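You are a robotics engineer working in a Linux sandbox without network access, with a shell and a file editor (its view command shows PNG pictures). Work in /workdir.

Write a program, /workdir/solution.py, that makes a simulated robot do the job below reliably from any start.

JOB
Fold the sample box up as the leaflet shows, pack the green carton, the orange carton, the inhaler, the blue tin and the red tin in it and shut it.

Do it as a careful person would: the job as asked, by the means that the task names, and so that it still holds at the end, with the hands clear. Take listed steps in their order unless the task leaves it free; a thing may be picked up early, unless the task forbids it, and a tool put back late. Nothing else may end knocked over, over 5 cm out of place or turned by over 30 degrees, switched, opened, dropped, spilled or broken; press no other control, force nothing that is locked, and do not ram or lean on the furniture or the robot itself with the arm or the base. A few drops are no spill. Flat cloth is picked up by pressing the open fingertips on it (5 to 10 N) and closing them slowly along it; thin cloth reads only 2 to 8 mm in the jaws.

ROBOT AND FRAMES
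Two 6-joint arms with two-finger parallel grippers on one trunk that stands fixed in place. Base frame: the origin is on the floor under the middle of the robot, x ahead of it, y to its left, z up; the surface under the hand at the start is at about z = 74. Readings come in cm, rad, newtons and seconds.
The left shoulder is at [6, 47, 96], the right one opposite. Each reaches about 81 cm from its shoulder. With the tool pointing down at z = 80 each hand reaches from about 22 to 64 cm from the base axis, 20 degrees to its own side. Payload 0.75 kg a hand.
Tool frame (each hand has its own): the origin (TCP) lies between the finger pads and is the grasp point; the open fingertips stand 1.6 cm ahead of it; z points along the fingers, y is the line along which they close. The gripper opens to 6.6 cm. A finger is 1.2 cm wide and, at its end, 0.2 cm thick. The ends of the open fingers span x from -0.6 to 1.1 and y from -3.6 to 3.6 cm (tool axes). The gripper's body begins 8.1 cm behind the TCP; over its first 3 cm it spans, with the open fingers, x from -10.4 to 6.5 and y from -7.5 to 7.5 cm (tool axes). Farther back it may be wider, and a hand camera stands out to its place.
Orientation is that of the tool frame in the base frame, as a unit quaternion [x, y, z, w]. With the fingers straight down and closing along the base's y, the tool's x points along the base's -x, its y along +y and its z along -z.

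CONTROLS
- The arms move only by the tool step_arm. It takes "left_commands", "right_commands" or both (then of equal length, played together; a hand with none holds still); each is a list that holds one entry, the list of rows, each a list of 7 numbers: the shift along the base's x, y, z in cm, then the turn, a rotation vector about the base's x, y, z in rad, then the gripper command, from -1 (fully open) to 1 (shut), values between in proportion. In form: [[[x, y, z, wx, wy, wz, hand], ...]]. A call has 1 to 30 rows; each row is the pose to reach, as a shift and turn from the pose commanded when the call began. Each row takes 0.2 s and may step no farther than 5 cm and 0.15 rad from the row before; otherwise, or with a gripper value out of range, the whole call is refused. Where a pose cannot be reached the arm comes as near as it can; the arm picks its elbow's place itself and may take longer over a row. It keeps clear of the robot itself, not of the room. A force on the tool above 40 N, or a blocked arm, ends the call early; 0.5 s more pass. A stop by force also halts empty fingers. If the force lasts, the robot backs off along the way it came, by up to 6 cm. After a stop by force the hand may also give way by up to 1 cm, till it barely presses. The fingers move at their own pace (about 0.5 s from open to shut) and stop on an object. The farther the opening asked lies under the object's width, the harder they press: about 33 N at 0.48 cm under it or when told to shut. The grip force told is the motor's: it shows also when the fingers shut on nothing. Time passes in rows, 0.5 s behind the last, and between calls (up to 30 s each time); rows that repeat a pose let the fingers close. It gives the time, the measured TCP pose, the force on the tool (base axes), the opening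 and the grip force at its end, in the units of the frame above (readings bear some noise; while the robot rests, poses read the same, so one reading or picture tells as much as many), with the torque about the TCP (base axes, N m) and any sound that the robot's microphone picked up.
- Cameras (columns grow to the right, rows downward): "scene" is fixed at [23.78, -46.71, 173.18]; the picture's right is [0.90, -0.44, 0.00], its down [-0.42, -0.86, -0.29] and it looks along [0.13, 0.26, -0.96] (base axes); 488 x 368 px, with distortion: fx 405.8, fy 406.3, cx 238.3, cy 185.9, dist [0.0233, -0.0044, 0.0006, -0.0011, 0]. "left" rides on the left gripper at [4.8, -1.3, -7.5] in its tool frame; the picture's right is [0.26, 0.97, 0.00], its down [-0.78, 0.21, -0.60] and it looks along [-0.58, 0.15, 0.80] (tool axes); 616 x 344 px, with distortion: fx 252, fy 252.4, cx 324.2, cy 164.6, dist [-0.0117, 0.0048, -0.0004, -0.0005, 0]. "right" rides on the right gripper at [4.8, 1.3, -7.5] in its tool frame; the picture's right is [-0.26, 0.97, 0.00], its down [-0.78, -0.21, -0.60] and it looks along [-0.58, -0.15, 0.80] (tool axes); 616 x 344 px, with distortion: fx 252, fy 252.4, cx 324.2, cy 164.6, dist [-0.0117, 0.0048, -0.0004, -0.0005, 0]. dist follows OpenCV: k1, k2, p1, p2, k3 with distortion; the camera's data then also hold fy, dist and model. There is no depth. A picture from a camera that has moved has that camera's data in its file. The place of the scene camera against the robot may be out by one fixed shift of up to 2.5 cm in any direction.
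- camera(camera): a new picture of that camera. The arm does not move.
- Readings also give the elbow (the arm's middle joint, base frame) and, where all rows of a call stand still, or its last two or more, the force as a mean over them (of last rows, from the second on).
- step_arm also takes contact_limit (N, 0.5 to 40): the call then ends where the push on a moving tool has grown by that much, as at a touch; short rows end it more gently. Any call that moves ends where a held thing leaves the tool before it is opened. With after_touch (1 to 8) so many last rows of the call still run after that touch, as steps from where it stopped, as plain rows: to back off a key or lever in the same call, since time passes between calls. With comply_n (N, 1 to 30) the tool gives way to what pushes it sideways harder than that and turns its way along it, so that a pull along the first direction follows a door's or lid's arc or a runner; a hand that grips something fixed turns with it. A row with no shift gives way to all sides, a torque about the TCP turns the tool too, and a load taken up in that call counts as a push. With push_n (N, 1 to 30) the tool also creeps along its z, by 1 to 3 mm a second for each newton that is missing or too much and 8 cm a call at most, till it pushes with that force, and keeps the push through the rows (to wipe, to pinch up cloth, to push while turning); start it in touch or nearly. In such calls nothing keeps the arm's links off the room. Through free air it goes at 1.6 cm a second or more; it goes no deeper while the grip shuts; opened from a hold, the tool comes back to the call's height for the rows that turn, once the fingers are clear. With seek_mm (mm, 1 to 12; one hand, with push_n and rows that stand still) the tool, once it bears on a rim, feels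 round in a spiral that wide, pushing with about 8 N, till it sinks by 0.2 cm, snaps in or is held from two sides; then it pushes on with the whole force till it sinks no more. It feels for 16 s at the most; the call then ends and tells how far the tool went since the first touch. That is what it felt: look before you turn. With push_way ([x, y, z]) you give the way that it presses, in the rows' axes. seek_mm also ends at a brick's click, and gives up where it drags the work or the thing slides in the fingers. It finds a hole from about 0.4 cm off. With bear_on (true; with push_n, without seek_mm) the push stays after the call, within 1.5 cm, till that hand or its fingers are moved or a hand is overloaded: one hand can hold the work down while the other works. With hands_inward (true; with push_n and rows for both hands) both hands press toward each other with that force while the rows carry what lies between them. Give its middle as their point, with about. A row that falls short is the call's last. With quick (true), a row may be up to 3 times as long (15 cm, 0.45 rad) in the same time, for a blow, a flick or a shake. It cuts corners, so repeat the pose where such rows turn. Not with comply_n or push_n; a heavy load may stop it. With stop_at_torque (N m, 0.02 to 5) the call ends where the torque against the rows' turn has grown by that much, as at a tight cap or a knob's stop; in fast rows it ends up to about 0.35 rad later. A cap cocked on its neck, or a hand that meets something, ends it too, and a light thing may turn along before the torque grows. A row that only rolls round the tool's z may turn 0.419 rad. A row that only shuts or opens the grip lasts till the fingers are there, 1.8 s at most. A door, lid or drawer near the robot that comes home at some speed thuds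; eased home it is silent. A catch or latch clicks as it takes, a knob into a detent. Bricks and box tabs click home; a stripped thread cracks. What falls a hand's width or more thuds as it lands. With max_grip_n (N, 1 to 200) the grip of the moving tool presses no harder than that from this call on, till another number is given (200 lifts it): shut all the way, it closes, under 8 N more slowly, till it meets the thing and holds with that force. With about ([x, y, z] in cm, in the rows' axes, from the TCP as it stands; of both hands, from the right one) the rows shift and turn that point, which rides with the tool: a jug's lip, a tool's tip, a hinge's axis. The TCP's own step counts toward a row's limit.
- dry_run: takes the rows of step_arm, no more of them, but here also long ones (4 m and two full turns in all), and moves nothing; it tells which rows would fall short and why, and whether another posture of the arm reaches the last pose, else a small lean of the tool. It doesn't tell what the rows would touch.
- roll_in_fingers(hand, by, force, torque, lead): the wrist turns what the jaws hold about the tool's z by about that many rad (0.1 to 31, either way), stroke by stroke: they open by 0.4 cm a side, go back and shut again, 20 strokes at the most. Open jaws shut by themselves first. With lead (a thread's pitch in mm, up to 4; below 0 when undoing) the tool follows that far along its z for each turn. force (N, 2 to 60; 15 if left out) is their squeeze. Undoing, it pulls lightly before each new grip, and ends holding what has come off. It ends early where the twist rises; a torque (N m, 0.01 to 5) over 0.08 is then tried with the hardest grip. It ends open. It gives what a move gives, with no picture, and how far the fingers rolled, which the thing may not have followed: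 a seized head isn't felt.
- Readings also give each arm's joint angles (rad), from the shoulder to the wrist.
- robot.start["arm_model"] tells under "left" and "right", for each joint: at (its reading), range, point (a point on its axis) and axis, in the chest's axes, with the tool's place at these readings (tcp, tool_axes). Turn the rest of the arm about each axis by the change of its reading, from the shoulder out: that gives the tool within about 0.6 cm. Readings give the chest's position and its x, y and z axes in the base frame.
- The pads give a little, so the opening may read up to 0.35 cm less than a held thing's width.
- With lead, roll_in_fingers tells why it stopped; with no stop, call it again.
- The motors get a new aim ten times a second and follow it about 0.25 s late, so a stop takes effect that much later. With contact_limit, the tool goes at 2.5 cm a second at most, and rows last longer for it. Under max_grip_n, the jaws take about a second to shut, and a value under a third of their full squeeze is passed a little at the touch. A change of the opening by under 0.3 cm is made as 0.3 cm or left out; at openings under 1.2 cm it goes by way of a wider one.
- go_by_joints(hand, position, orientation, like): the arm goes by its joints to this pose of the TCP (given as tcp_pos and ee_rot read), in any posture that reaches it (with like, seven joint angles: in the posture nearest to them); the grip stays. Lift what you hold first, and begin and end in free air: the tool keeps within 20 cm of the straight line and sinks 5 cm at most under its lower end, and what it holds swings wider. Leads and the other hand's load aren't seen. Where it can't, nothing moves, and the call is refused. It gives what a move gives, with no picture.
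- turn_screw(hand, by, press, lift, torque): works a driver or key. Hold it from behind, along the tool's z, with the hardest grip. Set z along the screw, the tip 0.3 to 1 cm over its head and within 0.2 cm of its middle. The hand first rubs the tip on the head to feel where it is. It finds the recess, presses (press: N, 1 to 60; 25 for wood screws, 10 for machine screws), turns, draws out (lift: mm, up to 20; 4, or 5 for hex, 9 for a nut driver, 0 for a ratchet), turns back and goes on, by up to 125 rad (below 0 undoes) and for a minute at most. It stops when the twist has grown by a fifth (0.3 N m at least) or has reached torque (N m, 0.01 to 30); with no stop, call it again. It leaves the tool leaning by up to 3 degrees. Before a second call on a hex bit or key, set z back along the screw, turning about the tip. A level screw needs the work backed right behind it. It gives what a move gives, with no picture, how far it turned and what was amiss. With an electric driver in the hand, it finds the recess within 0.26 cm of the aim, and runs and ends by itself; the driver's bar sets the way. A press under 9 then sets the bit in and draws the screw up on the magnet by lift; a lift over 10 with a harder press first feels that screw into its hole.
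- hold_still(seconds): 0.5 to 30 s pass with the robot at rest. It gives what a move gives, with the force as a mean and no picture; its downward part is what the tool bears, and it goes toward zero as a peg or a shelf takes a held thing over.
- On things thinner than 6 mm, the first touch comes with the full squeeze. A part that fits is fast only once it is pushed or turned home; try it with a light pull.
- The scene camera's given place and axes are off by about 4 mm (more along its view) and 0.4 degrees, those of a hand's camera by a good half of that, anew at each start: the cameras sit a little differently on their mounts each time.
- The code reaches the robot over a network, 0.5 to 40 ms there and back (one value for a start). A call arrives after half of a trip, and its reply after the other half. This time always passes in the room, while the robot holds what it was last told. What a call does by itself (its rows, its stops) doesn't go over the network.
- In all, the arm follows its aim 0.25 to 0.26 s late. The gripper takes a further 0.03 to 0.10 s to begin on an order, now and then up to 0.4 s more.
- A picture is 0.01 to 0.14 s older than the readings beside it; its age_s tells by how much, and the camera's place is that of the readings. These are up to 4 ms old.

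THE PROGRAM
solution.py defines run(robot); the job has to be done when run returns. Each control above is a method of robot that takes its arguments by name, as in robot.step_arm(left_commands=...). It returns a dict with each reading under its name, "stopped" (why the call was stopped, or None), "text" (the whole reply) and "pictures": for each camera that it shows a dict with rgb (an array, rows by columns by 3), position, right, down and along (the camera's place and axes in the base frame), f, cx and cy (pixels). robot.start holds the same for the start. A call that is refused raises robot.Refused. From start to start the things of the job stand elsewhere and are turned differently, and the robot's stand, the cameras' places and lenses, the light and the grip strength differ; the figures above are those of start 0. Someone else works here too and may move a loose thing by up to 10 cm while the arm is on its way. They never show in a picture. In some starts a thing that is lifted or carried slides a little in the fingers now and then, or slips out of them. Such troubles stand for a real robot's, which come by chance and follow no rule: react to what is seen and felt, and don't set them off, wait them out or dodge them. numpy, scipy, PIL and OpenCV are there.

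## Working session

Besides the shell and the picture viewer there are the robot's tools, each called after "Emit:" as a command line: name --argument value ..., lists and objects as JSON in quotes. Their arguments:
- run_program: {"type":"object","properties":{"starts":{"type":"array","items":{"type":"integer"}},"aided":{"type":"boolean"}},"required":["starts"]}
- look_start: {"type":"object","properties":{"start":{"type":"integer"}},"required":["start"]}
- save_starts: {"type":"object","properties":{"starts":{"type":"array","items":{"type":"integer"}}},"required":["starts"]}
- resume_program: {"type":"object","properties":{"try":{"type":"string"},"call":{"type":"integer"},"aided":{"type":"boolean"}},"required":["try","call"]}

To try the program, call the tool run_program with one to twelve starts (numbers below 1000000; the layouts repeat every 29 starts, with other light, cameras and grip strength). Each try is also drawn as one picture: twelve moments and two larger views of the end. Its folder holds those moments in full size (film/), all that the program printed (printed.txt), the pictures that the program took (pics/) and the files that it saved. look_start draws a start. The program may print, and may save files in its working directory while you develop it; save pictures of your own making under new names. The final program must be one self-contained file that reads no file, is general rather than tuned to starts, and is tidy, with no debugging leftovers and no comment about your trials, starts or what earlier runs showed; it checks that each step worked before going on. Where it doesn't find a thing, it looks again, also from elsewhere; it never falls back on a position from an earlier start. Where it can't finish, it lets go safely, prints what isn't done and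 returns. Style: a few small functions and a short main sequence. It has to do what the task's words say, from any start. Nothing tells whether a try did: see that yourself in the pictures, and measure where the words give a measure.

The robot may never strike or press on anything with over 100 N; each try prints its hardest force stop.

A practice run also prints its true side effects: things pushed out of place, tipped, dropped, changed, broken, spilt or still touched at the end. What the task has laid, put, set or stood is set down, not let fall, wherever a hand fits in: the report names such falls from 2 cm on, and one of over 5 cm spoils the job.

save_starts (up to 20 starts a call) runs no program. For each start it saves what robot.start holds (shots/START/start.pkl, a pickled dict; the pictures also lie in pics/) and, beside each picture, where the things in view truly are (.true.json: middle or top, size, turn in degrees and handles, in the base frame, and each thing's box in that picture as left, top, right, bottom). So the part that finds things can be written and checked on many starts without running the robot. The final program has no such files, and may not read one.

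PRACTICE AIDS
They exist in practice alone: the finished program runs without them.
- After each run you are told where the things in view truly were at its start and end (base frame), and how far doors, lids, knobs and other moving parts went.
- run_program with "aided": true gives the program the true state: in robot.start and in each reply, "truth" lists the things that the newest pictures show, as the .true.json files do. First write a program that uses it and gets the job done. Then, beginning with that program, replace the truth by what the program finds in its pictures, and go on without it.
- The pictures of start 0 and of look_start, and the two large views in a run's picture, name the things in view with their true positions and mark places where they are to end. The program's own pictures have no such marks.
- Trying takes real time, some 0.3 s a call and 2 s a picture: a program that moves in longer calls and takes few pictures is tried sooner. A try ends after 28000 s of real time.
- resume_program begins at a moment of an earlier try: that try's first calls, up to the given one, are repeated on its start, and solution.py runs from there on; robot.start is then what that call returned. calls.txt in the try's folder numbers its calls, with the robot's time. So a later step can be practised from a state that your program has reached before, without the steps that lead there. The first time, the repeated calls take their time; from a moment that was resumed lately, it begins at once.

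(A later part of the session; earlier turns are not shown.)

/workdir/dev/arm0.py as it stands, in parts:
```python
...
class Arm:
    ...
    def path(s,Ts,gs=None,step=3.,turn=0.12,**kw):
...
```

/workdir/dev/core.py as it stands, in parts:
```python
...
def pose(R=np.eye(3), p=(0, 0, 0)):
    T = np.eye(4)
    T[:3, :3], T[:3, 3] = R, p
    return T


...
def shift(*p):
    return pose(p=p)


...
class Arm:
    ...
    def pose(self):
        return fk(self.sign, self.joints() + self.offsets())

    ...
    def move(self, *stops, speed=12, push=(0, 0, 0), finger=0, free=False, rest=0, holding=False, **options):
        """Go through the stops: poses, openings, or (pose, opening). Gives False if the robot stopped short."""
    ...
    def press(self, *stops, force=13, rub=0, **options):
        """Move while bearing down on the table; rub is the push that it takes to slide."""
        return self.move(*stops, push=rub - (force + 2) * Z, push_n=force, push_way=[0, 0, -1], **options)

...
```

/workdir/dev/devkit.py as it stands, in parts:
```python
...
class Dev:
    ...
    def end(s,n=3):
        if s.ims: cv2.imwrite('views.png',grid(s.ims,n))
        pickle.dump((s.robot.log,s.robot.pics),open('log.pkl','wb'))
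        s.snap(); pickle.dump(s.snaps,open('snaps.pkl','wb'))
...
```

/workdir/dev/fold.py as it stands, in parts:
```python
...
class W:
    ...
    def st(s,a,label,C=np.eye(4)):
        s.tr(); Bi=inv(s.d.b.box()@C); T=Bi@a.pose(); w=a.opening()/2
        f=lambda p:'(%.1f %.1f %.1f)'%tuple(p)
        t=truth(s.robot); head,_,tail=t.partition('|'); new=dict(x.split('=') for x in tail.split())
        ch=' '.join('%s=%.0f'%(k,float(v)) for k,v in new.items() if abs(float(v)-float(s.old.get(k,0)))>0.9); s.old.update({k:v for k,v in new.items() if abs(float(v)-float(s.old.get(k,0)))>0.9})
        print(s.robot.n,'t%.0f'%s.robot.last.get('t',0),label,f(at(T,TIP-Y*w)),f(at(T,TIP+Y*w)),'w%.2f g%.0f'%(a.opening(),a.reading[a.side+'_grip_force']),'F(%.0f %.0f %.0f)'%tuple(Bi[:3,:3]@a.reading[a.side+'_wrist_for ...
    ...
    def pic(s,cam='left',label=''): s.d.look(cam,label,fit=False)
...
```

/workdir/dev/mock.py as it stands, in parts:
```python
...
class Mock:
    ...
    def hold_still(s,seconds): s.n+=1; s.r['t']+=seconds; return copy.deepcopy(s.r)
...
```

```bash
cd /workdir; cat dev/fold.py
```

```text
from devkit import *
import sys
def crease(name, along):
    """Frame on the table at a flat panel's crease: x outward, y along the crease."""
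    _, point, axis, _ = PANELS[name]
    out=np.cross(axis,Z)*-1
    return pose(np.array([out,np.cross(Z,out),Z]).T, np.array([*point,0.])+np.abs(axis)*along)
class W:
    def __init__(s,robot,ck):
        sys.stdout=open('log.txt','w',buffering=1)
        s.d=d=Dev(robot,ck); s.R,s.L=d.R,d.L; s.tr=Track(d); s.tr(); s.robot=d.robot; s.old={}
    def st(s,a,label,C=np.eye(4)):
        s.tr(); Bi=inv(s.d.b.box()@C); T=Bi@a.pose(); w=a.opening()/2
        f=lambda p:'(%.1f %.1f %.1f)'%tuple(p)
        t=truth(s.robot); head,_,tail=t.partition('|'); new=dict(x.split('=') for x in tail.split())
        ch=' '.join('%s=%.0f'%(k,float(v)) for k,v in new.items() if abs(float(v)-float(s.old.get(k,0)))>0.9); s.old.update({k:v for k,v in new.items() if abs(float(v)-float(s.old.get(k,0)))>0.9})
        print(s.robot.n,'t%.0f'%s.robot.last.get('t',0),label,f(at(T,TIP-Y*w)),f(at(T,TIP+Y*w)),'w%.2f g%.0f'%(a.opening(),a.reading[a.side+'_grip_force']),'F(%.0f %.0f %.0f)'%tuple(Bi[:3,:3]@a.reading[a.side+'_wrist_force']),head.replace('box ','').replace(' tilt 0',''),ch)
    def ang(s,n):
        if os.getcwd()=='/tmp/mock': s.old[n,]=s.old.get((n,),-18)+18*(1+(n not in('top','inner'))*(s.old.get((n,),-1)>=0)); return s.old[n,]
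        for cam in ('right','scene','left',None):
            try: return tang(s.robot,n)
            except IndexError:
                if cam: s.pic(cam)
        print('unseen',n); return float(s.old.get(SHORT[n],82 if 'side' in n else 0))
    def pic(s,cam='left',label=''): s.d.look(cam,label,fit=False)
def S(C,side,phi,w,u,z=0.3):
    y=np.array([np.cos(phi*DEG),0,np.sin(phi*DEG)])
    return C@tool((y[2],0,-y[0]),-y*side,(u,0,z),side*w/2)
def pick_side(R,f):
    def cost(side):
        q=np.array([ik(R.sign,T) for T in f(side)])
        return 10*(np.abs(q[:,5]).max()>2.85 or np.ptp(q[:,5])>3.5)+0.5*np.abs(q[:,5]).max()+0.3*abs(q[0,5]-R.joints()[5])
    return min((1,-1),key=cost)
def travel(R,T,w,z=83):
    """Up, over and down to a place above T, rolling the way the wrist can."""
    A=R.goal; up=lambda T:pose(T[:3,:3],(*T[:2,3],max(T[2,3],z+1.6)))
    qa,qb=ik(R.sign,up(A)),ik(R.sign,up(T))
    way=[pose(fk(R.sign,qa+(qb-qa)*f)[:3,:3],between(up(A),up(T),f)[:3,3]) for f in (1/3,2/3,1)]
    need(R.move(up(A),*[(P,w) for P in way],(T,w),free=True,speed=20))
class Stop(Exception): pass
def need(ok):
    if not ok: raise Stop()
def stroke(k,C0,L,th,side,first=True,zt=81,tilt=47,N=15):
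    R=k.R; C=k.tr()@C0; edge=L*np.cos(th*DEG)+0.15*np.sin(th*DEG)
    def low(p,w,u,dz=0): return S(C,side,p,w,u,max(0.3,-w*np.sin(p*DEG))+dz),w
    def pivot(): return at(inv(C)@R.pose(),TIP+Y*side*R.opening()/2)[0]
    u=edge+0.5-6.6
    if first: travel(R,low(-4.5,6.6,u,2)[0],6.6,zt)
    if th<9:
        need(R.move(low(-4.5,6.6,u,1.2),free=True)); need(R.land(low(-4.5,6.6,u)[0])); k.st(R,'landed',C0)
        need(R.press(low(-4.5,6.6,u-0.4),low(-4.5,6.6,u-0.8),force=4,speed=3,rub=-5*C[:3,0],finger=-side*3.3,rest=1)); k.st(R,'edge',C0)
        u=pivot()
        need(R.press(low(-4.5,6.6,u),*[low(p,6.6-0.8*f,u+0.2*f) for p,f in zip(np.linspace(-4,-0.5,6),fractions(6))],force=N,speed=5,max_grip_n=11)); k.st(R,'caught',C0)
    else:
        need(R.move(low(-0.5,6.6,u,1.2),free=True)); need(R.land(low(-0.5,6.6,u)[0],finger=side*3.3)); k.st(R,'landed',C0)
        u=pivot()
        need(R.press(low(0,6.6,u),low(1,5.9,u),force=N,speed=3,max_grip_n=11,finger=side*3.3,rest=2)); k.st(R,'caught',C0)
    w=R.opening(); u=pivot(); R.width=0
    ok=R.press((S(C,side,tilt,w-0.8,u),0),force=N,speed=7,finger=side*w/2,rest=8,holding=True); k.st(R,'stroke',C0)
    w=R.width=R.opening(); u=pivot()
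    w=min(6.6,w+1)
    need(R.press((S(C,side,tilt,w,u),w),(S(C,side,3,6.6,u),6.6),force=3,finger=side*3,max_grip_n=200,speed=8))
    need(R.move((S(C,side,0,6.6,u,2),6.6),free=True)); k.st(R,'open',C0)
def fork(k,C0,L,th,side,first=False,zt=81,tilt=50):
    R=k.R; C=k.tr()@C0; edge=L*np.cos(th*DEG)+0.15*np.sin(th*DEG); a=min(2.5,5.9-edge)
    if first: travel(R,S(C,side,-2,6.6,-a,2),6.6,zt)
    need(R.move((S(C,side,-2,6.6,-a,0.6),6.6),free=True))
    need(R.move((S(C,side,-7,3.5,-0.5,0.7),3.5),(S(C,side,0,0.3,-0.15,0.7),0.3),0,speed=6,max_grip_n=200)); k.st(R,'forked',C0)
    def bent(p): return S(C,side,p,0.3,-0.15-0.6*np.sin(p*DEG),0.7)
    need(R.move(bent(tilt),rest=12,speed=8)); k.st(R,'bent',C0)
    need(R.move(bent(0),(S(C,side,-5,3,-1.0,1.2),3),speed=10)); k.st(R,'open',C0)
def fourbar(k,C0,L,th,side,end=150,first=False,zt=81,N=18,r=3.2,amax=4.8):
    R=k.R; C=k.tr()@C0; edge=L*np.cos(th*DEG)+0.15*np.sin(th*DEG); a=min(amax,5.9-edge)
    def on(t):
        v=np.array([r*np.cos(t*DEG)+0.15*np.sin(t*DEG)+a,r*np.sin(t*DEG)-0.15*np.cos(t*DEG)-0.15]); w=norm(v)
        return S(C,side,np.arctan2(v[1],v[0])/DEG,w,-a),w
    way=[on(t) for t in np.linspace(85,end,6)]
    if first: travel(R,S(C,side,0,6.6,-a,7),6.6,zt)
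    need(R.move((S(C,side,2,6.6,-a,1.5),6.6),free=True)); need(R.land(S(C,side,2,6.6,-a),finger=side*3))
    need(R.press((S(C,side,5,a+1.2,-a),a+1.2),way[0],force=4,speed=6,finger=side*3)); k.st(R,'around',C0)
    need(R.press(*way[:4],force=13,speed=5,finger=side*1.5)); k.st(R,'half',C0)
    need(R.press(*way[3:],force=N,speed=4,finger=side*0,rest=12)); k.st(R,'fourbar',C0)
    need(R.press(way[4],way[2],way[0],(S(C,side,10,6.6,-a),6.6),force=3,finger=side*2,speed=8))
    need(R.move(S(C,side,0,6.6,-a,2),free=True)); k.st(R,'open',C0)
def lift(k,name,along,L,goal=70,angle=None,zt=81,tilt=50,**kw):
    R=k.R; C0=crease(name,along); angle=angle or (lambda:k.ang(name))
    side=pick_side(R,lambda s:[S(k.tr()@C0,s,p,6.6,0) for p in (0,45)])
    for n in range(6):
        th=angle()
        if th>goal: return
        if th<60: stroke(k,C0,L,th,side,n==0,zt)
        elif th<0: pass
        else: fourbar(k,C0,L,th,side,first=n==0,zt=zt,**kw)
    raise Stop()
def ear(k,name,end=138,r=3.0,N=15):
    R=k.R; su=1 if 'far' in name else -1; sv=1 if 'front' in name else -1
    def polar(th,r): return np.array([su*(9.15-r*np.sin(th*DEG)),sv*(6.83+r*np.cos(th*DEG)),0])
    out=4.68*np.cos(max(65,k.ang(name.split()[0]+' side'))*DEG)+2.1
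    Pv=polar(end+4,r); B=k.tr(); du=abs(Pv[0]-su*(9.15+out)); dv=np.sqrt(6.6**2-du**2)-(6.83-abs(Pv[1]))
    th0,r0=-np.arctan2(out,dv)/DEG,np.hypot(out,dv)
    def T(side,f,z=0.3):
        v=polar(th0+(end-4-th0)*f,r0+(r-r0)*min(1,2*f)**2)-Pv; w=min(6.6,norm(v))
        return S(B@pose(rot(Z*np.arctan2(v[1],v[0])),Pv),side,4-8*max(0,f-0.8)*5,w,0,z),w
    side=pick_side(R,lambda s:[T(s,t)[0] for t in (0,1)])
    travel(R,T(side,0,6.5)[0],6.6,82.5); R.settle(0.2)
    need(R.move(T(side,0,1.2),free=True)); need(R.move(T(side,0),speed=5,push=-6*Z,finger=side*3)); k.st(R,'touch')
    way=[T(side,t) for t in np.linspace(0,1,12)]
    need(R.press(*way,force=N,finger=side*1.5,rest=12,speed=9)); k.st(R,'swept')
    need(R.move(*way[-2:-8:-1],push=-8*Z,finger=side*1.5)); k.st(R,'back')
    need(R.move(shift(0,0,7)@R.goal)); k.st(R,'up')
def drag(k,dx,dy=0):
    B=k.tr(); side=pick_side(k.R,lambda s:[S(B,s,0,6.6,0)]); T=S(B,side,0,6.6,-3.3)
    travel(k.R,shift(0,0,1)@T,6.6,81); need(k.R.move(T,speed=5))
    need(k.R.press(T,shift(dx,dy,0)@T,force=6,speed=8)); need(k.R.move(shift(0,0,2)@k.R.goal)); k.st(k.R,'dragged')

def carry(k,goal,name='far side',along=0,zt=84):
    R=k.R; C0=crease(name,along); th=k.ang(name); B=k.tr()
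    def T(B,side,w): return S(B@C0,side,0,w,2.6*np.cos(th*DEG)-w/2,2.6)
    side=pick_side(R,lambda s:[T(B,s,3),T(goal,s,3)])
    if norm((R.goal-T(B,side,3))[:3])>3: travel(R,shift(0,0,3)@T(B,side,3),3,zt)
    need(R.move((T(B,side,3),3),0)); need(R.move(T(goal,side,0.3),speed=8)); need(R.move(3,shift(0,0,3.5)@T(goal,side,3))); k.st(R,'carried')
def scan(k):
    R=k.R; rb=k.robot._r
    for side in (1,-1):
        out=[]
        for y in (-5,-15,-25,-35,-45,-55):
            C=pose(rot(Z*np.pi),(0,y,74)); lo,hi=18,32
            for it in range(5):
                x=(lo+hi)/2; T=S(shift(x,0,0)@C,side,-4.5,6.6,-1.4,0.52); up=shift(3,0,12)@T; A=R.aim
                qa,qb=ik(1,shift(0,0,12)@A),ik(1,up)
                rows=[[*(P[:3,3]-A[:3,3]),*rotvec(P[:3,:3]@A[:3,:3].T),-1] for P in [fk(1,qa+(qb-qa)*f) for f in (0,.33,.67,1)]+[T]]
                t=rb.dry_run(right_commands=[rows])['text']
                if 'body' in t or 'short by' in t: lo=x
                else: hi=x
            out.append(round(hi,1))
        print('crease min x',side,out,t[:200])

def firm(k,name,L=4.87):
    R=k.R; C0=crease(name,0); th=k.ang(name); C=k.tr()@C0
    if th>80: return
    side=pick_side(R,lambda s:[S(C,s,0,3,0)])
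    travel(R,S(C,side,0,5,L*np.cos(th*DEG)-3,5.5),5,82.5)
    need(R.move((S(C,side,0,5,-1.2,1),5),(S(C,side,0,0.3,-0.15,1),0.3),0,S(C,side,14,0.3,-0.35,1),rest=6)); k.st(R,'firm',C0)
    need(R.move((S(C,side,0,4,-1.5,1.5),4),shift(0,0,5)@S(C,side,0,4,-1.5,1.5))); k.st(R,'open',C0)
def vfold(k):
    R=k.R; C0=shift(0,0.34,0)@crease('top',0); ang=lambda:k.ang('top')+k.ang('inner')
    side=pick_side(R,lambda s:[S(k.tr()@C0,s,p,6.6,0) for p in (0,45)])
    for n in range(6):
        th=ang()
        if th>80: return
        if th<30: stroke(k,C0,5.03,th,side,n==0,82.5)
        elif th<62: fork(k,C0,5.03,th,side,n==0,82.5,tilt=47)
        else: fourbar(k,C0,5.03,th,side,first=n==0,zt=82.5,end=152)
    raise Stop()
def fwall(k):
    R=k.R; C0=crease('front',0)
    side=pick_side(R,lambda s:[S(k.tr()@C0,s,p,6.6,0) for p in (0,45)])
    for n in range(4):
        th=k.ang('front')
        if th>40: return
        stroke(k,C0,5.55-0.55*min(1,th/30),th,side,n==0,82.5)
    raise Stop()

def roll(k,path,first=True):
    R=k.R; C0=shift(0,-7.16,0)@crease('front',0); C=k.tr()@C0
    side=pick_side(R,lambda s:[S(C,s,p,6.6,0) for p in (0,30)])
    for n,(v,z,p,w) in enumerate(path):
        T=S(C,side,p,w,v,z)
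        if n==0 and first: travel(R,T,w,85)
        else: need(R.move((T,w),speed=5))
        k.st(R,'roll',C0)
def e2(a): return np.array([np.cos(a*DEG),np.sin(a*DEG)])
def tuck(k,p0=-44,bite=1.1,T1=214,first=True,split=True):
    R=k.R; C0=shift(0,-7.16,0)@crease('front',0); C=k.tr()@C0
    F0=k.ang('front'); top=k.ang('top'); T0=F0+top+k.ang('inner')
    side=pick_side(R,lambda s:[S(C,s,p,6.6,0) for p in (-45,0,45)])
    def edge(F,T): return np.array([7.16,0.15])+4.9*e2(F)+0.68*e2(min(T-4,F+100))+4.69*e2(T)
    def hand(E,p,w,bite,gap=0):
        tip=E+bite*e2(p-90)-gap*e2(p); return S(C,side,p,w,*tip)
    E0=edge(F0,T0)
    travel(R,hand(E0,p0,6.6,-1.5,0.55),6.6,85); R.settle(0.15)
    need(R.move(hand(E0,p0,6.6,bite,0.55),speed=5)); k.st(R,'round',C0)
    need(R.move(0,max_grip_n=200)); k.st(R,'gripped',C0); w=R.opening()
    if not 4.6<w<5.9 and os.getcwd()!='/tmp/mock': raise Stop()
    def go(way,label):
        ok=R.move(*way,speed=6,holding=label not in('down','shut')); k.st(R,label,C0); need(ok)
    way=[hand(edge(F0+(84-F0)*f,T0+(T1-T0)*f)+(0,0.2),p0+(T1-T0)*f,w,bite) for f in fractions(8)]
    for i in range(4): go(way[2*i:2*i+2],'turn')
    E=edge(84,T1); go([hand(E,p,4.9,bite) for p in (25,10,0)],'upright')
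    go([hand(edge(88,232),-5,3.8,bite-0.1)],'down')
    go([S(C,side,-8,2.4,4.9,0.8),S(C,side,0,0.9,6.3,0.9)],'shut')
    R.move(R.goal,rest=5); k.st(R,'held',C0)
    R.width=R.opening(); need(R.move(3,shift(0,0,6)@R.goal)); k.st(R,'open',C0)
def pin(k,v=-3,lean=35,w=3,N=15):
    R=k.R; B=k.tr(); T=B@tool((0,np.sin(lean*DEG),-np.cos(lean*DEG)),X,(0,v,0.45))
    travel(R,shift(0,0,7)@T,w,84); need(R.move(shift(0,0,0.6)@T,free=True))
    need(R.press(T,T,T,force=5,speed=5)); need(R.press(T,force=N,rest=4,bear_on=True)); k.st(R,'pinned')
def roll2(k):
    L=k.L; C0=shift(0,-7.16,0)@crease('front',0); C=k.tr()@C0; F0=k.ang('front')
    side=pick_side(L,lambda s:[S(C,s,p,6.6,0) for p in (-45,0)])
    def low(P,p,w): return S(C,side,p,w,*(P-w*e2(p))),w
    def wall(F,r): return np.array([7.16,0.15])+r*e2(F)+0.15*e2(F-90)
    def go(label,*way,push=(0,0),**kw):
        ok=L.follow(*way,speed=6,push=C[:3,:3]@(push[0],0,push[1]),**kw); k.st(L,label,C0); need(ok)
    r=3.6; P=wall(F0,r)+0.75*e2(-42)
    travel(L,low(P+5*e2(48),-42,6.6)[0],6.6,86); L.settle(0.2)
    go('around',low(P,-42,6.6))
    go('push',*[low(wall(F,r),-43,6.6) for F in (F0,58,70)])
    go('push',*[low(wall(F,r),-45,6.6) for F in (80,90)])
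    def over(T,p,rho=3.9,gap=0):
        U=np.array([6.48,5.05])+rho*e2(T)+0.15*e2(T-90); w=(7.3-U[0])/np.cos(p*DEG)-gap
        return S(C,side,p,w,*U),w
    go('over',low(wall(90,r),-47,6.0),low(wall(90,r),-47,5.6))
    go('160',over(160,-36))
    go('175',over(175,-27))
    go('190',over(190,-20))
    go('205',over(205,-14))
    go('220',over(220,-9,gap=0.2))
    go('240',over(240,-3,gap=0.3))
    go('255',over(255,0,gap=0.4))
    go('270',over(270,0,gap=1),rest=5,tries=1)
    L.width=L.opening(); go('open',3,tries=1); go('up',shift(0,0,7)@L.goal)

def unpin(k,a):
    a.move(shift(0,0,1.5)@a.pose()); a.move(shift(0,0,8)@a.goal,free=True)
def park(k,a):
    travel(a,pose(DOWN,(32,-32*a.sign,98)),6.6,90)

def leaning(deg): return np.array([0,-np.sin(deg*DEG),-np.cos(deg*DEG)])
def lidframe(back,lid):
    a=np.zeros(len(NAMES)); a[NAMES.index('back')]=back*DEG; a[NAMES.index('lid')]=lid*DEG
    return panel_frames(a)[NAMES.index('lid')]
def hold(k,v=-1,lean=35):
    L=k.L; B=k.tr()
    f=lambda s:B@tool(leaning(lean),s*X,(-9.15,v,2.6)); T=f(pick_side(L,lambda s:[f(s)])); print('hold x axis',T[:3,0])
    travel(L,T@shift(0,0,-5),3,84); L.settle(0.2); need(L.move(T,0,max_grip_n=200)); need(L.press(T,force=10,rest=4,bear_on=True)); k.st(L,'held')
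def raise_lid(k,lean=-45,end=92):
    R=k.R; B=k.tr(); th=93
    def f(s,b,l=0): return B@lidframe(b,l)@tool(leaning(lean),s*X,(8.68+2.4*np.cos(th*DEG),-19.5,2.0))
    s=pick_side(R,lambda s:[f(s,0),f(s,90)]); T=f(s,0); print('x axis',T[:3,0])
    travel(R,T@shift(0,0,-5),3,84); R.settle(0.2); need(R.move(T,0,max_grip_n=200)); k.st(R,'pinched')
    for b in (20,45,70,end):
        need(R.move(f(s,b-10,4),f(s,b,4),speed=8,holding=True)); k.st(R,'raised')
    need(R.move(*[f(s,b,2) for b in (80,65,52)],speed=10)); k.st(R,'back')
    need(R.move(3,R.goal@shift(0,0,-6))); k.st(R,'let go')
def let_go(k,a,d=6):
    need(a.move(3,a.goal@shift(0,0,-d),free=True))
def backstop(k,lean=45,z=4):
    L=k.L; B=k.tr()
    f=lambda s:B@tool(leaning(lean),s*X,(0,7.5,z)); T=f(pick_side(L,lambda s:[f(s)]))
    travel(L,shift(*B[:3,1]*2)@T,6.6,84); L.settle(0.2); need(L.move(T,speed=5)); k.st(L,'backstop')
def shut(k,rho=4.6):
    R=k.R; B=k.tr(); b0,l0=k.ang('back') or 48,k.ang('lid') or 3
    def f(s,b,l,gap=0):
        return B@tool(leaning(-65+35*max(0,b+l-70)/110),s*X,at(lidframe(b,l),(0,-12.04-rho,-0.25-gap)))
    s=pick_side(R,lambda s:[f(s,b0,l0),f(s,90,90)]); T=f(s,b0,l0,1); print('x axis',T[:3,0])
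    travel(R,shift(*B[:3,1]*-11)@T,6.6,97); need(R.move(T,free=True)); R.settle(0.2)
    for b,l in ((b0,l0),(70,l0+3),(90,l0+8),(90,30),(90,45),(90,60),(90,70),(90,80),(90,90)):
        ok=R.follow(f(s,b,l),speed=6,tries=2); k.st(R,'%d %d'%(b,l)); need(ok)
        if l in(45,70,90): k.pic('left'); k.pic('right')

def hold(k,u=-3.5,v=-0.5,lean=30):
    L=k.L; B=k.tr()
    f=lambda s:B@tool(leaning(lean),s*X,(u,v,0.45)); T=f(pick_side(L,lambda s:[f(s)])); print('hold x axis',T[:3,0])
    travel(L,T@shift(0,0,-8),3,84); L.settle(0.2); need(L.land(T)); need(L.press(T,force=14,rest=4,bear_on=True)); k.st(L,'held')

def spread(k,su,phi=25):
    R=k.R; C=k.tr()@pose(rot(Z*(90-9*su)*DEG),(su*6.0,-9.9,0))
    side=pick_side(R,lambda s:[S(C,s,phi,6.6,0)])
    travel(R,S(C,side,phi,0.2,0,6.5),0.2,84); R.settle(0.2); need(R.land(S(C,side,phi,0.2,0))); k.st(R,'landed')
    need(R.press((S(C,side,phi,6.6,0),6.6),force=10,finger=side*2,speed=4,rest=10)); k.st(R,'spread')
    need(R.press((S(C,side,phi,3,0),3),force=4,finger=side*2,speed=6))
    need(R.move(shift(0,0,7)@R.goal,free=True)); k.st(R,'up')

def hold(k,u=-4,v=-1,lean=23):
    L=k.L; B=k.tr()
    T=max((B@tool(leaning(lean),s*Y,(u,v,0.4)) for s in (1,-1)),key=lambda T:-T[0,0]); print('hold x axis',T[:3,0],ik(-1,T))
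    travel(L,T@shift(0,0,-8),0.2,84); L.settle(0.2); need(L.land(T)); need(L.press(T,force=14,rest=4,bear_on=True)); k.st(L,'held')
def raise_lid(k,lean=-45):
    R=k.R; B=k.tr()
    def f(s,b,l=0): return B@lidframe(b,l)@tool(leaning(lean),s*X,(8.6,-19.5,2.0))
    s=pick_side(R,lambda s:[f(s,0),f(s,90)]); T=f(s,0); print('x axis',T[:3,0])
    travel(R,T@shift(0,0,-5),3,84); R.settle(0.2); need(R.move(T,0,max_grip_n=200)); k.st(R,'pinched')
    need(R.move(*[f(s,b,4) for b in range(10,81,10)],speed=8,holding=True)); k.st(R,'raised')
    need(R.follow(f(s,90,4),speed=6,holding=True,tries=2,rest=7)); k.st(R,'raised'); k.pic('scene'); k.pic('left'); k.st(R,'raised')
    need(R.move(*[f(s,b,95-b) for b in (80,70,60,50,40,28)],speed=8,rest=12)); k.st(R,'lid bent')
    need(R.move(f(s,34,50),f(s,40,33),speed=8)); k.st(R,'back')
    need(R.move(3,R.goal@shift(0,0,-6))); k.st(R,'let go')
def shut(k,rho=5):
    R=k.R; B=k.tr(); b0,l0=k.ang('back') or 40,k.ang('lid') or 30
    def f(s,b,l,gap=0):
        return B@tool(leaning(-55+30*max(0,b+l-70)/110),s*X,at(lidframe(b,l),(0,-12.04-rho,-0.25-gap)))
    s=pick_side(R,lambda s:[f(s,b0,l0),f(s,90,90)]); T=f(s,b0,l0,1); print('x axis',T[:3,0],b0,l0)
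    travel(R,shift(*B[:3,1]*-5)@T,6.6,97); need(R.move(T,free=True)); R.settle(0.2)
    for b,l in ((b0,l0),(65,l0+3),(90,l0+6),(90,50),(90,60),(90,70),(90,80),(90,90)):
        ok=R.follow(f(s,b,l),speed=6,tries=2); k.st(R,'%d %d'%(b,l)); need(ok)
        if l in(50,70,90): k.pic('left'); k.pic('right')
```

```bash
cd /workdir; tail -50 runs/074_start5/log.txt | cut -c1-260; sed -n 490,530p runs/074_start5/calls.txt | cut -c1-160
```

```text
resumed at 464
hold x axis [-0.99 -0.14  0.  ] [1.2  1.11 0.78 0.12 0.86 1.29]
470 t765 held (-4.1 -0.7 0.4) (-4.1 -0.7 0.4) w0.08 g0 F(2 -2 17) [31.1, -14.0, 74.1] 8  front=90 top=82 inner=97 FS=89 FBE=82 NS=89 NBE=92
x axis [-0.1   0.7   0.71]
473 t771 pinched (8.8 -19.4 2.1) (9.0 -19.4 2.1) w0.20 g27 F(2 -0 3) [31.0, -14.0, 74.1] 7  flap=97 FW=91
474 t775 raised (8.8 -7.0 12.4) (9.0 -7.0 12.4) w0.20 g27 F(-8 -8 -0) [31.0, -14.0, 74.1] 7  back=77 lid=7 FBE=89
476 t780 raised (8.7 -4.8 12.2) (8.9 -4.8 12.2) w0.20 g27 F(-9 -12 -0) [31.0, -14.0, 74.1] 7  back=89 lid=6
478 t0 raised (8.7 -4.8 12.2) (8.9 -4.8 12.2) w0.20 g27 F(-9 -12 -0) [31.0, -14.0, 74.1] 7  FBE=90
479 t784 lid bent (8.8 -8.2 10.9) (9.0 -8.2 10.9) w0.20 g27 F(3 3 5) [30.9, -14.1, 74.1] 7  back=46 lid=46 FBE=86
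480 t785 back (8.7 -10.9 11.4) (8.9 -10.9 11.4) w0.20 g27 F(8 6 -2) [31.0, -14.1, 74.1] 7  back=49 lid=22
481 t787 let go (7.2 -7.6 16.7) (10.1 -7.6 16.8) w2.99 g0 F(2 1 -5) [31.0, -14.1, 74.1] 7  back=43
486 t794 backstop (3.6 7.8 3.9) (-3.0 7.8 3.9) w6.60 g0 F(-2 6 4) [30.8, -13.9, 74.1] 7  lid=21 NFE=90
x axis [-0.07  0.57  0.82] 41.1 21.0
494 t803 41 21 (-3.3 -13.3 7.7) (3.3 -13.4 7.7) w6.57 g0 F(6 -1 -6) [30.8, -14.0, 74.1] 7  back=46 NW=93
495 t804 65 24 (-3.2 -9.5 9.6) (3.4 -9.5 9.6) w6.57 g0 F(-1 0 -5) [30.8, -14.0, 74.1] 7  back=67 lid=26
497 t806 90 27 (-3.1 -5.0 9.6) (3.5 -5.0 9.6) w6.57 g0 F(1 -1 -6) [30.8, -14.1, 74.2] 7 tilt 1  back=89 lid=31
499 t808 90 50 (-3.0 -3.5 8.4) (3.5 -3.4 8.4) w6.57 g0 F(-3 -5 2) [30.7, -14.0, 74.2] 7  back=90 lid=50
503 t809 90 60 (-3.1 -2.9 7.7) (3.4 -2.8 7.8) w6.55 g0 F(-4 -6 4) [30.7, -14.1, 74.1] 6  lid=59
504 t810 90 70 (-3.2 -2.4 7.0) (3.4 -2.4 7.0) w6.57 g0 F(-5 -6 4) [30.7, -14.0, 74.1] 6  lid=71
508 t812 90 80 (-3.2 -2.0 5.9) (3.4 -1.9 6.0) w6.57 g0 F(-1 -3 4) [30.8, -14.0, 74.1] 6  top=84 inner=95 lid=84
509 t812 90 90 (-3.1 -2.0 5.3) (3.4 -1.9 5.3) w6.54 g0 F(-3 -4 7) [30.7, -14.0, 74.1] 6  lid=91
512 t813 up (-3.3 -2.0 6.3) (3.3 -1.9 6.3) w6.55 g0 F(0 -1 -5) [30.6, -14.1, 74.1] 6  lid=80 FBE=90
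513 t814 up (-3.3 -1.9 14.1) (3.3 -1.8 14.1) w6.57 g0 F(0 -0 -5) [30.5, -14.1, 74.1] 6  back=72 lid=57
515 t0 end (-3.3 -1.9 14.1) (3.3 -1.8 14.1) w6.57 g0 F(0 -0 -5) [30.5, -14.1, 74.1] 6  
490 789.3 s camera
491 793.4 s step_arm
492 794.3 s step_arm
493 794.4 s camera
494 794.4 s camera
495 794.4 s camera
496 799.4 s step_arm
497 800.5 s step_arm
498 801.2 s step_arm
499 802.0 s step_arm
500 802.7 s step_arm
501 804.0 s step_arm
502 805.3 s step_arm
503 806.0 s step_arm
504 806.9 s step_arm
505 807.6 s step_arm
506 807.6 s camera
507 807.7 s camera
508 808.4 s step_arm
509 809.1 s step_arm
510 809.8 s step_arm
511 809.8 s camera
512 809.8 s camera
513 810.5 s step_arm
514 811.5 s step_arm
515 812.2 s step_arm
516 812.2 s camera
517 812.2 s camera
518 812.9 s step_arm
519 814.2 s step_arm
520 814.2 s camera
521 814.2 s camera
```

```bash
cd /workdir; python - <<'E'
import pickle,json
log,pics=pickle.load(open('runs/074_start5/log.pkl','rb'))
for n,name,kw,r in log:
    if n==509:
        for t in r['truth']:
            if 'sample' in t['name']: print(t)
E
ls runs/074_start5; cat runs/074_start5/printed.txt | tail -20
```

```text
{'name': 'sample box', 'centre': [30.7, -14.0, 74.1], 'size': [18.3, 14.3, 0.3], 'yaw': -174.0, 'tilt': 0, 'foot_top_z': [74.0, 74.3]}
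{'name': 'sample box inside', 'top': [30.7, -14.2, 74.3], 'size': [15.6, 10.6], 'yaw': -174.0}
{'name': 'sample box wall top', 'centre': [30.0, -7.2, 79.1], 'moves': 'turns', 'axis': [0.99, 0.1, 0.0], 'pivot': [30.0, -6.9, 79.1], 'now': 83.9, 'shut_open': [90.0, 0.0]}
{'name': 'sample box lid', 'centre': [30.8, -14.5, 78.9], 'moves': 'turns', 'axis': [-0.99, -0.1, 0.0], 'pivot': [31.4, -21.1, 79.0], 'now': 90.9, 'shut_open': [90.0, 0.0]}
{'name': 'sample box front wall', 'centre': [30.0, -6.9, 76.6], 'moves': 'turns', 'axis': [0.99, 0.1, 0.0], 'pivot': [30.0, -6.9, 74.2], 'now': 89.5, 'shut_open': [90.0, 0.0]}
{'name': 'sample box inner wall', 'centre': [30.1, -7.6, 76.7], 'handles': [[30.1, -7.6, 75.1]], 'moves': 'turns', 'axis': [0.99, 0.1, 0.0], 'pivot': [30.1, -7.5, 79.1], 'now': 95.2, 'shut_open': [90.0, 0.0]}
{'name': 'sample box lid flap', 'centre': [30.1, -8.2, 76.7], 'handles': [[30.1, -8.4, 75.5]], 'moves': 'turns', 'axis': [-0.99, -0.1, 0.0], 'pivot': [30.1, -7.9, 78.7], 'now': 97.3, 'shut_open': [90.0, 0.0]}
{'name': 'sample box back wall', 'centre': [31.4, -21.1, 76.6], 'moves': 'turns', 'axis': [-0.99, -0.1, 0.0], 'pivot': [31.5, -21.2, 74.1], 'now': 90.5, 'shut_open': [90.0, 0.0]}
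{'name': 'sample box right back ear', 'centre': [25.0, -21.4, 76.6], 'handles': [[27.1, -21.1, 76.2]], 'moves': 'turns', 'axis': [-0.01, 0.0, 1.0], 'pivot': [22.3, -21.8, 76.7], 'now': 91.6, 'shut_open': [90.0, 0.0]}
{'name': 'sample box right lid wing', 'centre': [22.2, -15.1, 77.0], 'handles': [[22.1, -14.0, 75.6]], 'moves': 'turns', 'axis': [0.1, -0.99, 0.02], 'pivot': [22.1, -15.4, 78.9], 'now': 92.6, 'shut_open': [90.0, 0.0]}
{'name': 'sample box left lid wing', 'centre': [39.4, -13.3, 77.0], 'handles': [[39.2, -12.2, 75.5]], 'moves': 'turns', 'axis': [-0.1, 0.99, -0.02], 'pivot': [39.4, -13.6, 78.9], 'now': 90.9, 'shut_open': [90.0, 0.0]}
{'name': 'sample box right side', 'centre': [21.6, -15.0, 76.6], 'moves': 'turns', 'axis': [-0.1, 0.99, 0.0], 'pivot': [21.6, -15.0, 74.1], 'now': 89.3, 'shut_open': [90.0, 0.0]}
calls.txt
film
film.png
log.pkl
log.txt
pics
printed.txt
snaps.pkl
solution.py
views.png
```

View /workdir/runs/074_start5/views.png

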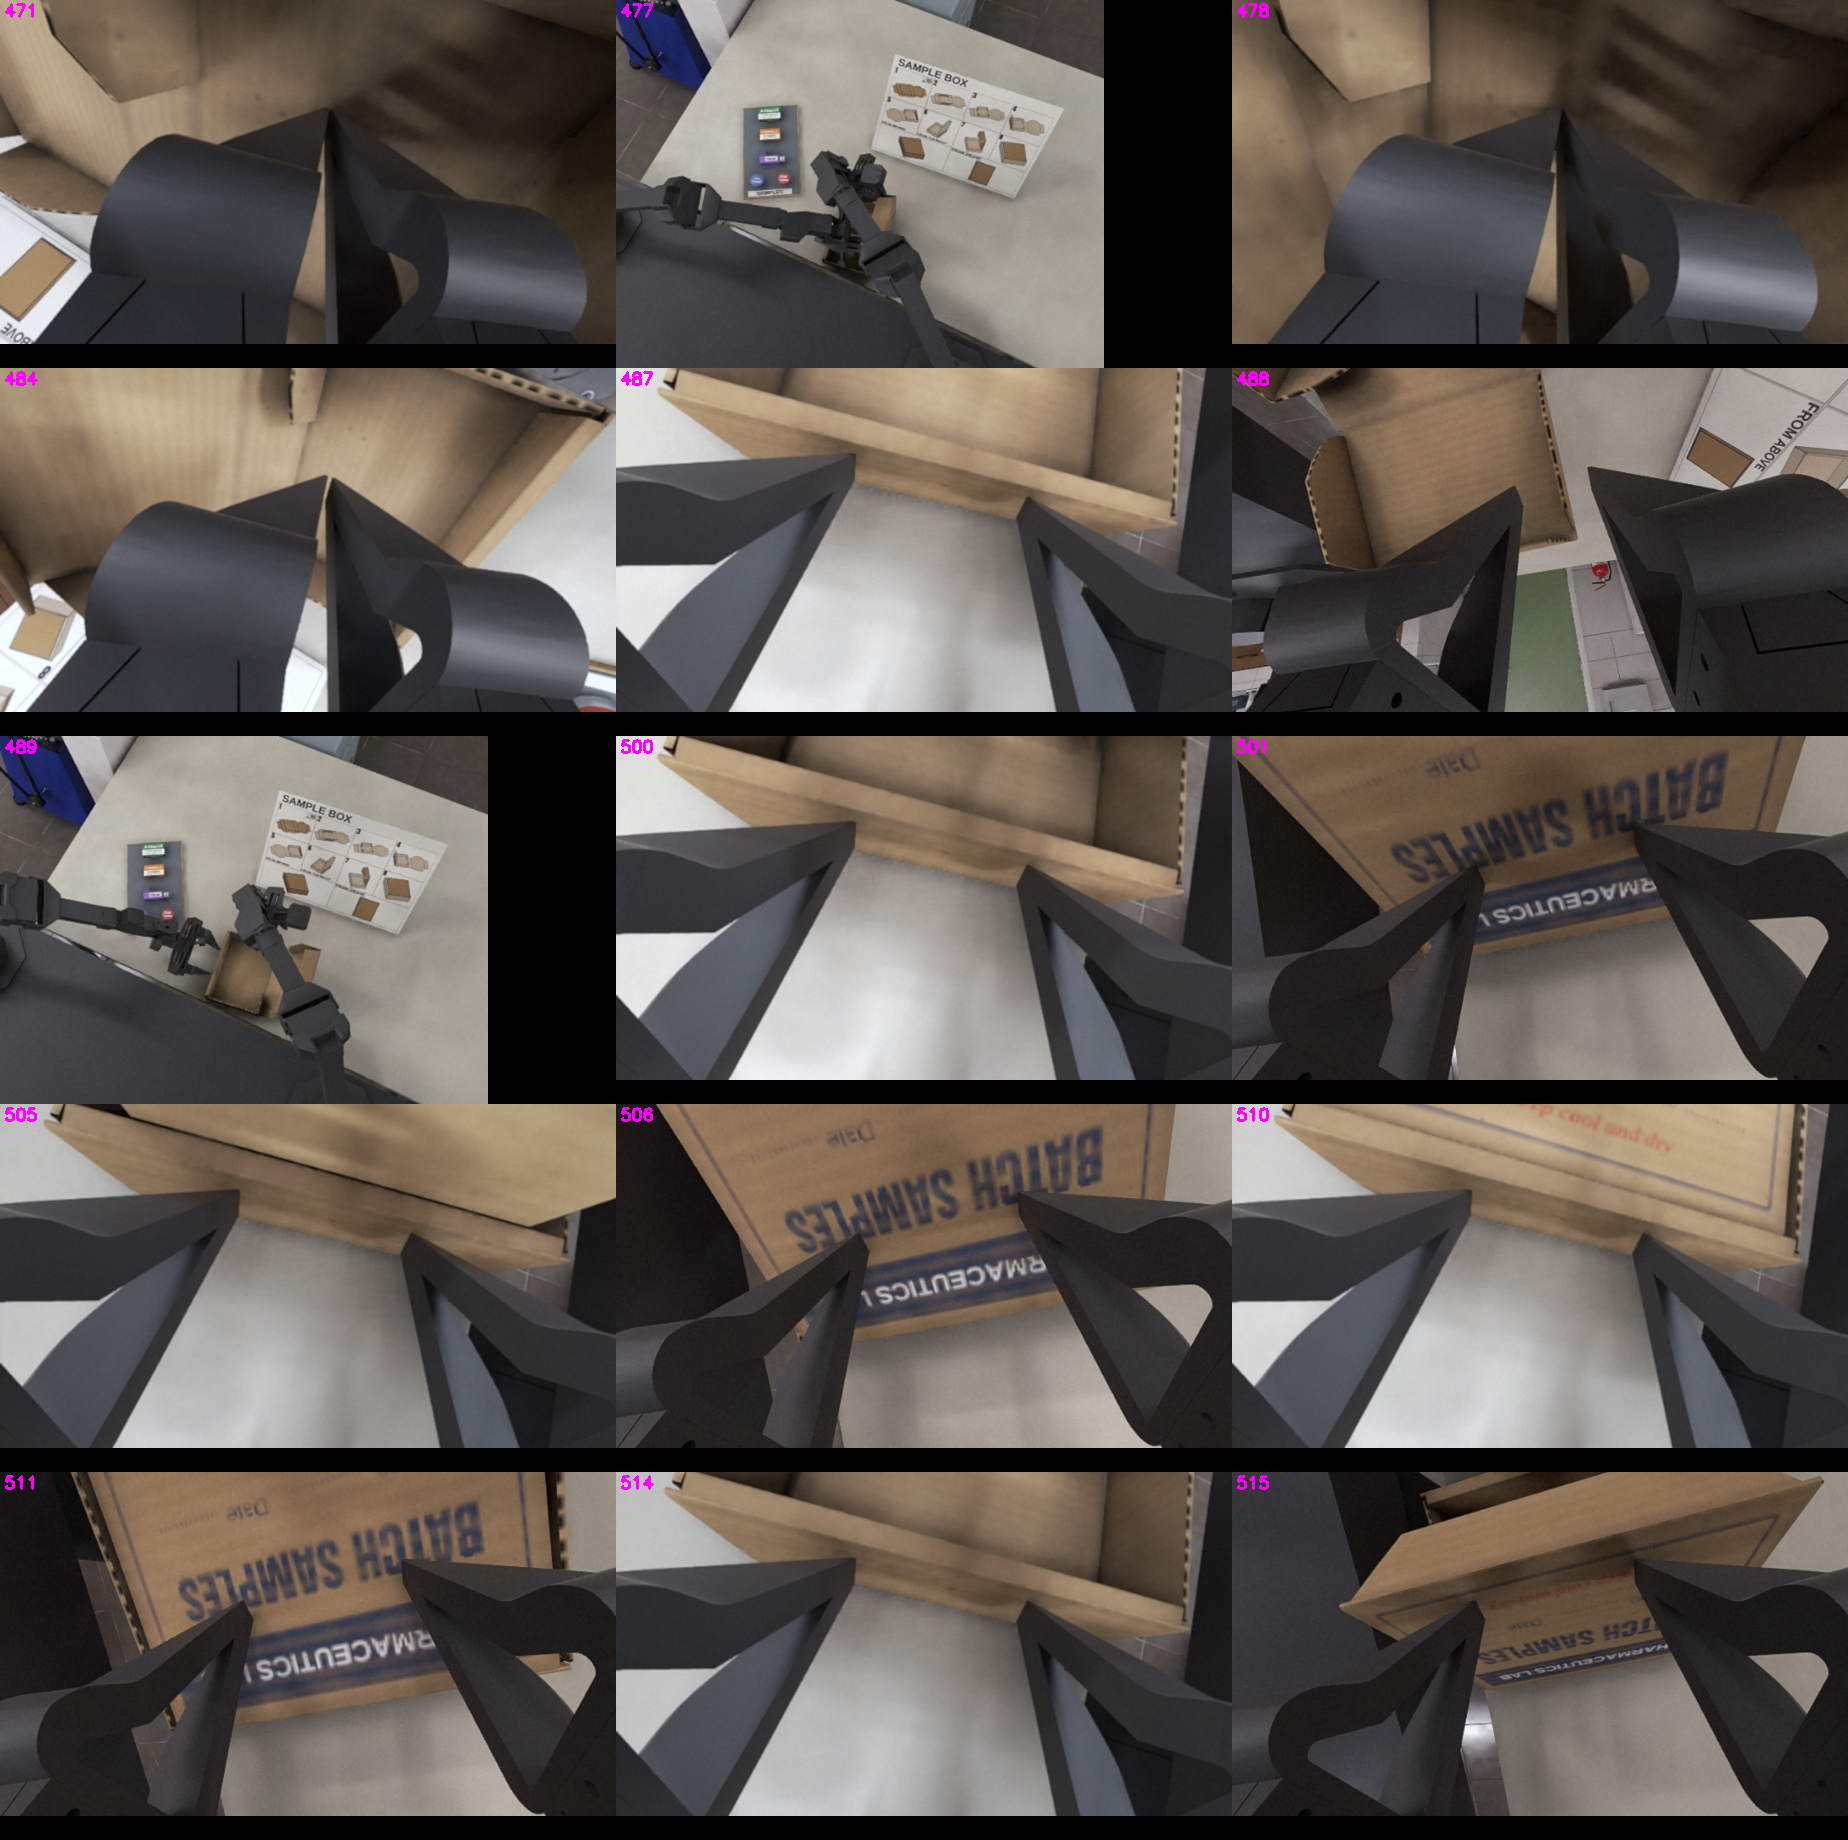

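```bash
cd /workdir; cat > solution.py <<'E'
import sys; sys.path.insert(0,'/workdir/dev')
from fold import *
def run(robot):
    k=W(robot,'074_start5'); R=k.R
    def test(label):
        G=R.goal; R.move(shift(0,0,1.2)@R.pose()); k.st(R,label+' up'); R.move(G); k.st(R,'down')
    try:
        B=k.tr(); G=R.goal
        R.move(shift(*B[:3,1]*6.5)@G,speed=5); k.st(R,'slid')
        R.press(R.goal,force=10,rest=5); k.st(R,'10N'); print(R.reading.get('heard'))
        R.press(R.goal,force=25,rest=8); k.st(R,'25N'); print(R.reading.get('heard'))
        R.press(R.goal,force=3,rest=5); k.st(R,'3N')
        test('after press')
        k.robot.hold_still(seconds=30); k.st(R,'held'); test('after hold')
        k.pic();k.pic('right'); k.st(k.R,'end')
    except Stop: print('STOP')
    finally: k.d.end()
E
```

```text
(no output)
```

Emit:
resume_program --try "074_start5" --call 515 --aided true

```text
start 5: the program ran to its end; ended at 854 s after 11 calls; force stops 0; side effects: ws box lid is still touched; picture: runs/075_start5/film.png
truly, at the start (base frame, cm): sample box middle [37.1, -15.0, 74.1], turned -174.0 degrees; green carton middle [53.1, 24.6, 75.8], turned -61.0 degrees; sample box inside top [37.1, -15.2, 74.3], turned -174.0 degrees; orange carton middle [47.3, 21.4, 75.8], turned -61.0 degrees; inhaler middle [41.5, 17.7, 75.8], turned -61.0 degrees; blue tin middle [33.6, 18.1, 75.8], turned -61.0 degrees; red tin middle [37.1, 11.6, 75.8], turned -61.0 degrees; sample box front wall middle [36.0, -5.5, 74.1], turned to -0.0 degrees (shut 90.0, open 0.0); sample box wall top middle [35.7, -2.7, 74.1], turned to -0.0 degrees (shut 90.0, open 0.0); sample box inner wall middle [35.4, 0.0, 74.1], turned to 0.0 degrees (shut 90.0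, open 0.0); sample box right front ear middle [24.5, -6.6, 74.1], turned to -0.0 degrees (shut 90.0, open 0.0); sample box right side middle [25.5, -16.3, 74.1], turned to 0.0 degrees (shut 90.0, open 0.0); sample box left front ear middle [47.5, -4.1, 74.1], turned to -0.0 degrees (shut 90.0, open 0.0); sample box left side middle [48.6, -13.8, 74.1], turned to 0.0 degrees (shut 90.0, open 0.0); sample box back wall middle [38.2, -24.6, 74.1], turned to -0.0 degrees (shut 90.0, open 0.0); sample box right back ear middle [26.6, -25.8, 74.1], turned to 0.0 degrees (shut 90.0, open 0.0)
truly, at the end (base frame, cm): green carton middle [53.1, 24.6, 75.8], turned -61.0 degrees; sample box inside top [30.3, -14.4, 74.3], turned -174.0 degrees; orange carton middle [47.3, 21.4, 75.8], turned -61.0 degrees; inhaler middle [41.5, 17.7, 75.8], turned -61.0 degrees; red tin middle [37.1, 11.6, 75.8], turned -61.0 degrees; sample box wall top middle [29.5, -7.5, 79.1], turned to 84.5 degrees (shut 90.0, open 0.0); sample box front wall middle [29.5, -7.1, 76.6], turned to 89.4 degrees (shut 90.0, open 0.0); sample box inner wall middle [29.6, -7.8, 76.7], turned to 94.6 degrees (shut 90.0, open 0.0); sample box lid flap middle [29.7, -8.7, 76.6], turned to 97.3 degrees (shut 90.0, open 0.0); sample box lid middle [30.4, -15.0, 78.8], turned to 94.4 degrees (shut 90.0, open 0.0); sample box right lid wing middle [21.8, -15.7, 77.0], turned to 92.6 degrees (shut 90.0, open 0.0); sample box left lid wing middle [38.9, -13.8, 77.0], turned to 90.9 degrees (shut 90.0, open 0.0); sample box right side middle [21.2, -15.3, 76.6], turned to 89.6 degrees (shut 90.0, open 0.0); sample box left side middle [39.4, -13.3, 76.6], turned to 89.6 degrees (shut 90.0, open 0.0); sample box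 back wall middle [31.1, -21.5, 76.6], turned to 87.6 degrees (shut 90.0, open 0.0); sample board middle [43.6, 19.4, 74.4], turned -61.0 degrees
truly, parts that move: sample box front wall turns from 90 (shut) to 0 (open) degrees: -0 at the start, -0 to 90.5 on the way, 89.4 at the end; sample box wall top turns from 90 (shut) to 0 (open) degrees: -0 at the start, -0 to 84.5 on the way, 84.5 at the end; sample box inner wall turns from 90 (shut) to 0 (open) degrees: 0 at the start, 0 to 96.8 on the way, 94.6 at the end; sample box right front ear turns from 90 (shut) to 0 (open) degrees: -0 at the start, -0 to -0 on the way, -0 at the end; sample box right side turns from 90 (shut) to 0 (open) degrees: 0 at the start, 0 to 89.6 on the way, 89.6 at the end; sample box left front ear turns from 90 (shut) to 0 (open) degrees: -0 at the start, -0 to -0 on the way, -0 at the end; sample box left side turns from 90 (shut) to 0 (open) degrees: 0 at the start, 0 to 89.6 on the way, 89.6 at the end; sample box back wall turns from 90 (shut) to 0 (open) degrees: -0 at the start, -0 to 90.6 on the way, 87.6 at the end
```

```bash
cd /workdir; cat $(ls -d runs/* | tail -1)/log.txt | cut -c1-260
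```

```text
resumed at 509
510 t814 slid (-3.4 4.5 5.2) (3.2 4.7 5.2) w6.57 g0 F(-7 -5 2) [30.7, -14.1, 74.1] 6  front=89 top=84 inner=95 back=90 lid=91 flap=97 FS=90 FW=91 NS=90 NBE=92 NW=93
511 t816 10N (-3.5 4.4 4.8) (3.0 4.6 4.8) w6.54 g0 F(2 3 9) [30.7, -14.1, 74.1] 5  lid=93 NBE=91
None
512 t818 25N (-3.5 4.4 4.8) (3.0 4.6 4.8) w6.54 g0 F(0 -2 30) [30.7, -14.1, 74.1] 5  flap=99 NBE=92
None
513 t821 3N (-3.5 4.5 4.9) (3.0 4.6 4.8) w6.55 g0 F(1 -0 7) [30.6, -14.3, 74.1] 6  flap=101
514 t821 after press up (-3.7 4.7 5.9) (2.9 4.8 5.9) w6.55 g0 F(6 5 -5) [30.4, -14.3, 74.1] 6  back=89 lid=89 flap=98
515 t822 down (-3.4 4.8 5.1) (3.2 4.9 5.1) w6.57 g0 F(-5 -5 4) [30.4, -14.3, 74.1] 6  lid=93
516 t853 held (-3.5 4.8 5.1) (3.1 4.9 5.1) w6.57 g0 F(-5 -5 4) [30.5, -14.3, 74.1] 6  
517 t853 after hold up (-3.5 4.7 6.1) (3.1 4.8 6.2) w6.55 g0 F(7 5 -5) [30.3, -14.2, 74.1] 6  back=87 lid=89
518 t854 down (-3.2 4.8 5.1) (3.3 4.9 5.1) w6.57 g0 F(-5 -4 4) [30.3, -14.3, 74.1] 6  lid=94 NBE=90
520 t0 end (-3.2 4.8 5.1) (3.3 4.9 5.1) w6.57 g0 F(-5 -4 4) [30.3, -14.3, 74.1] 6  
```

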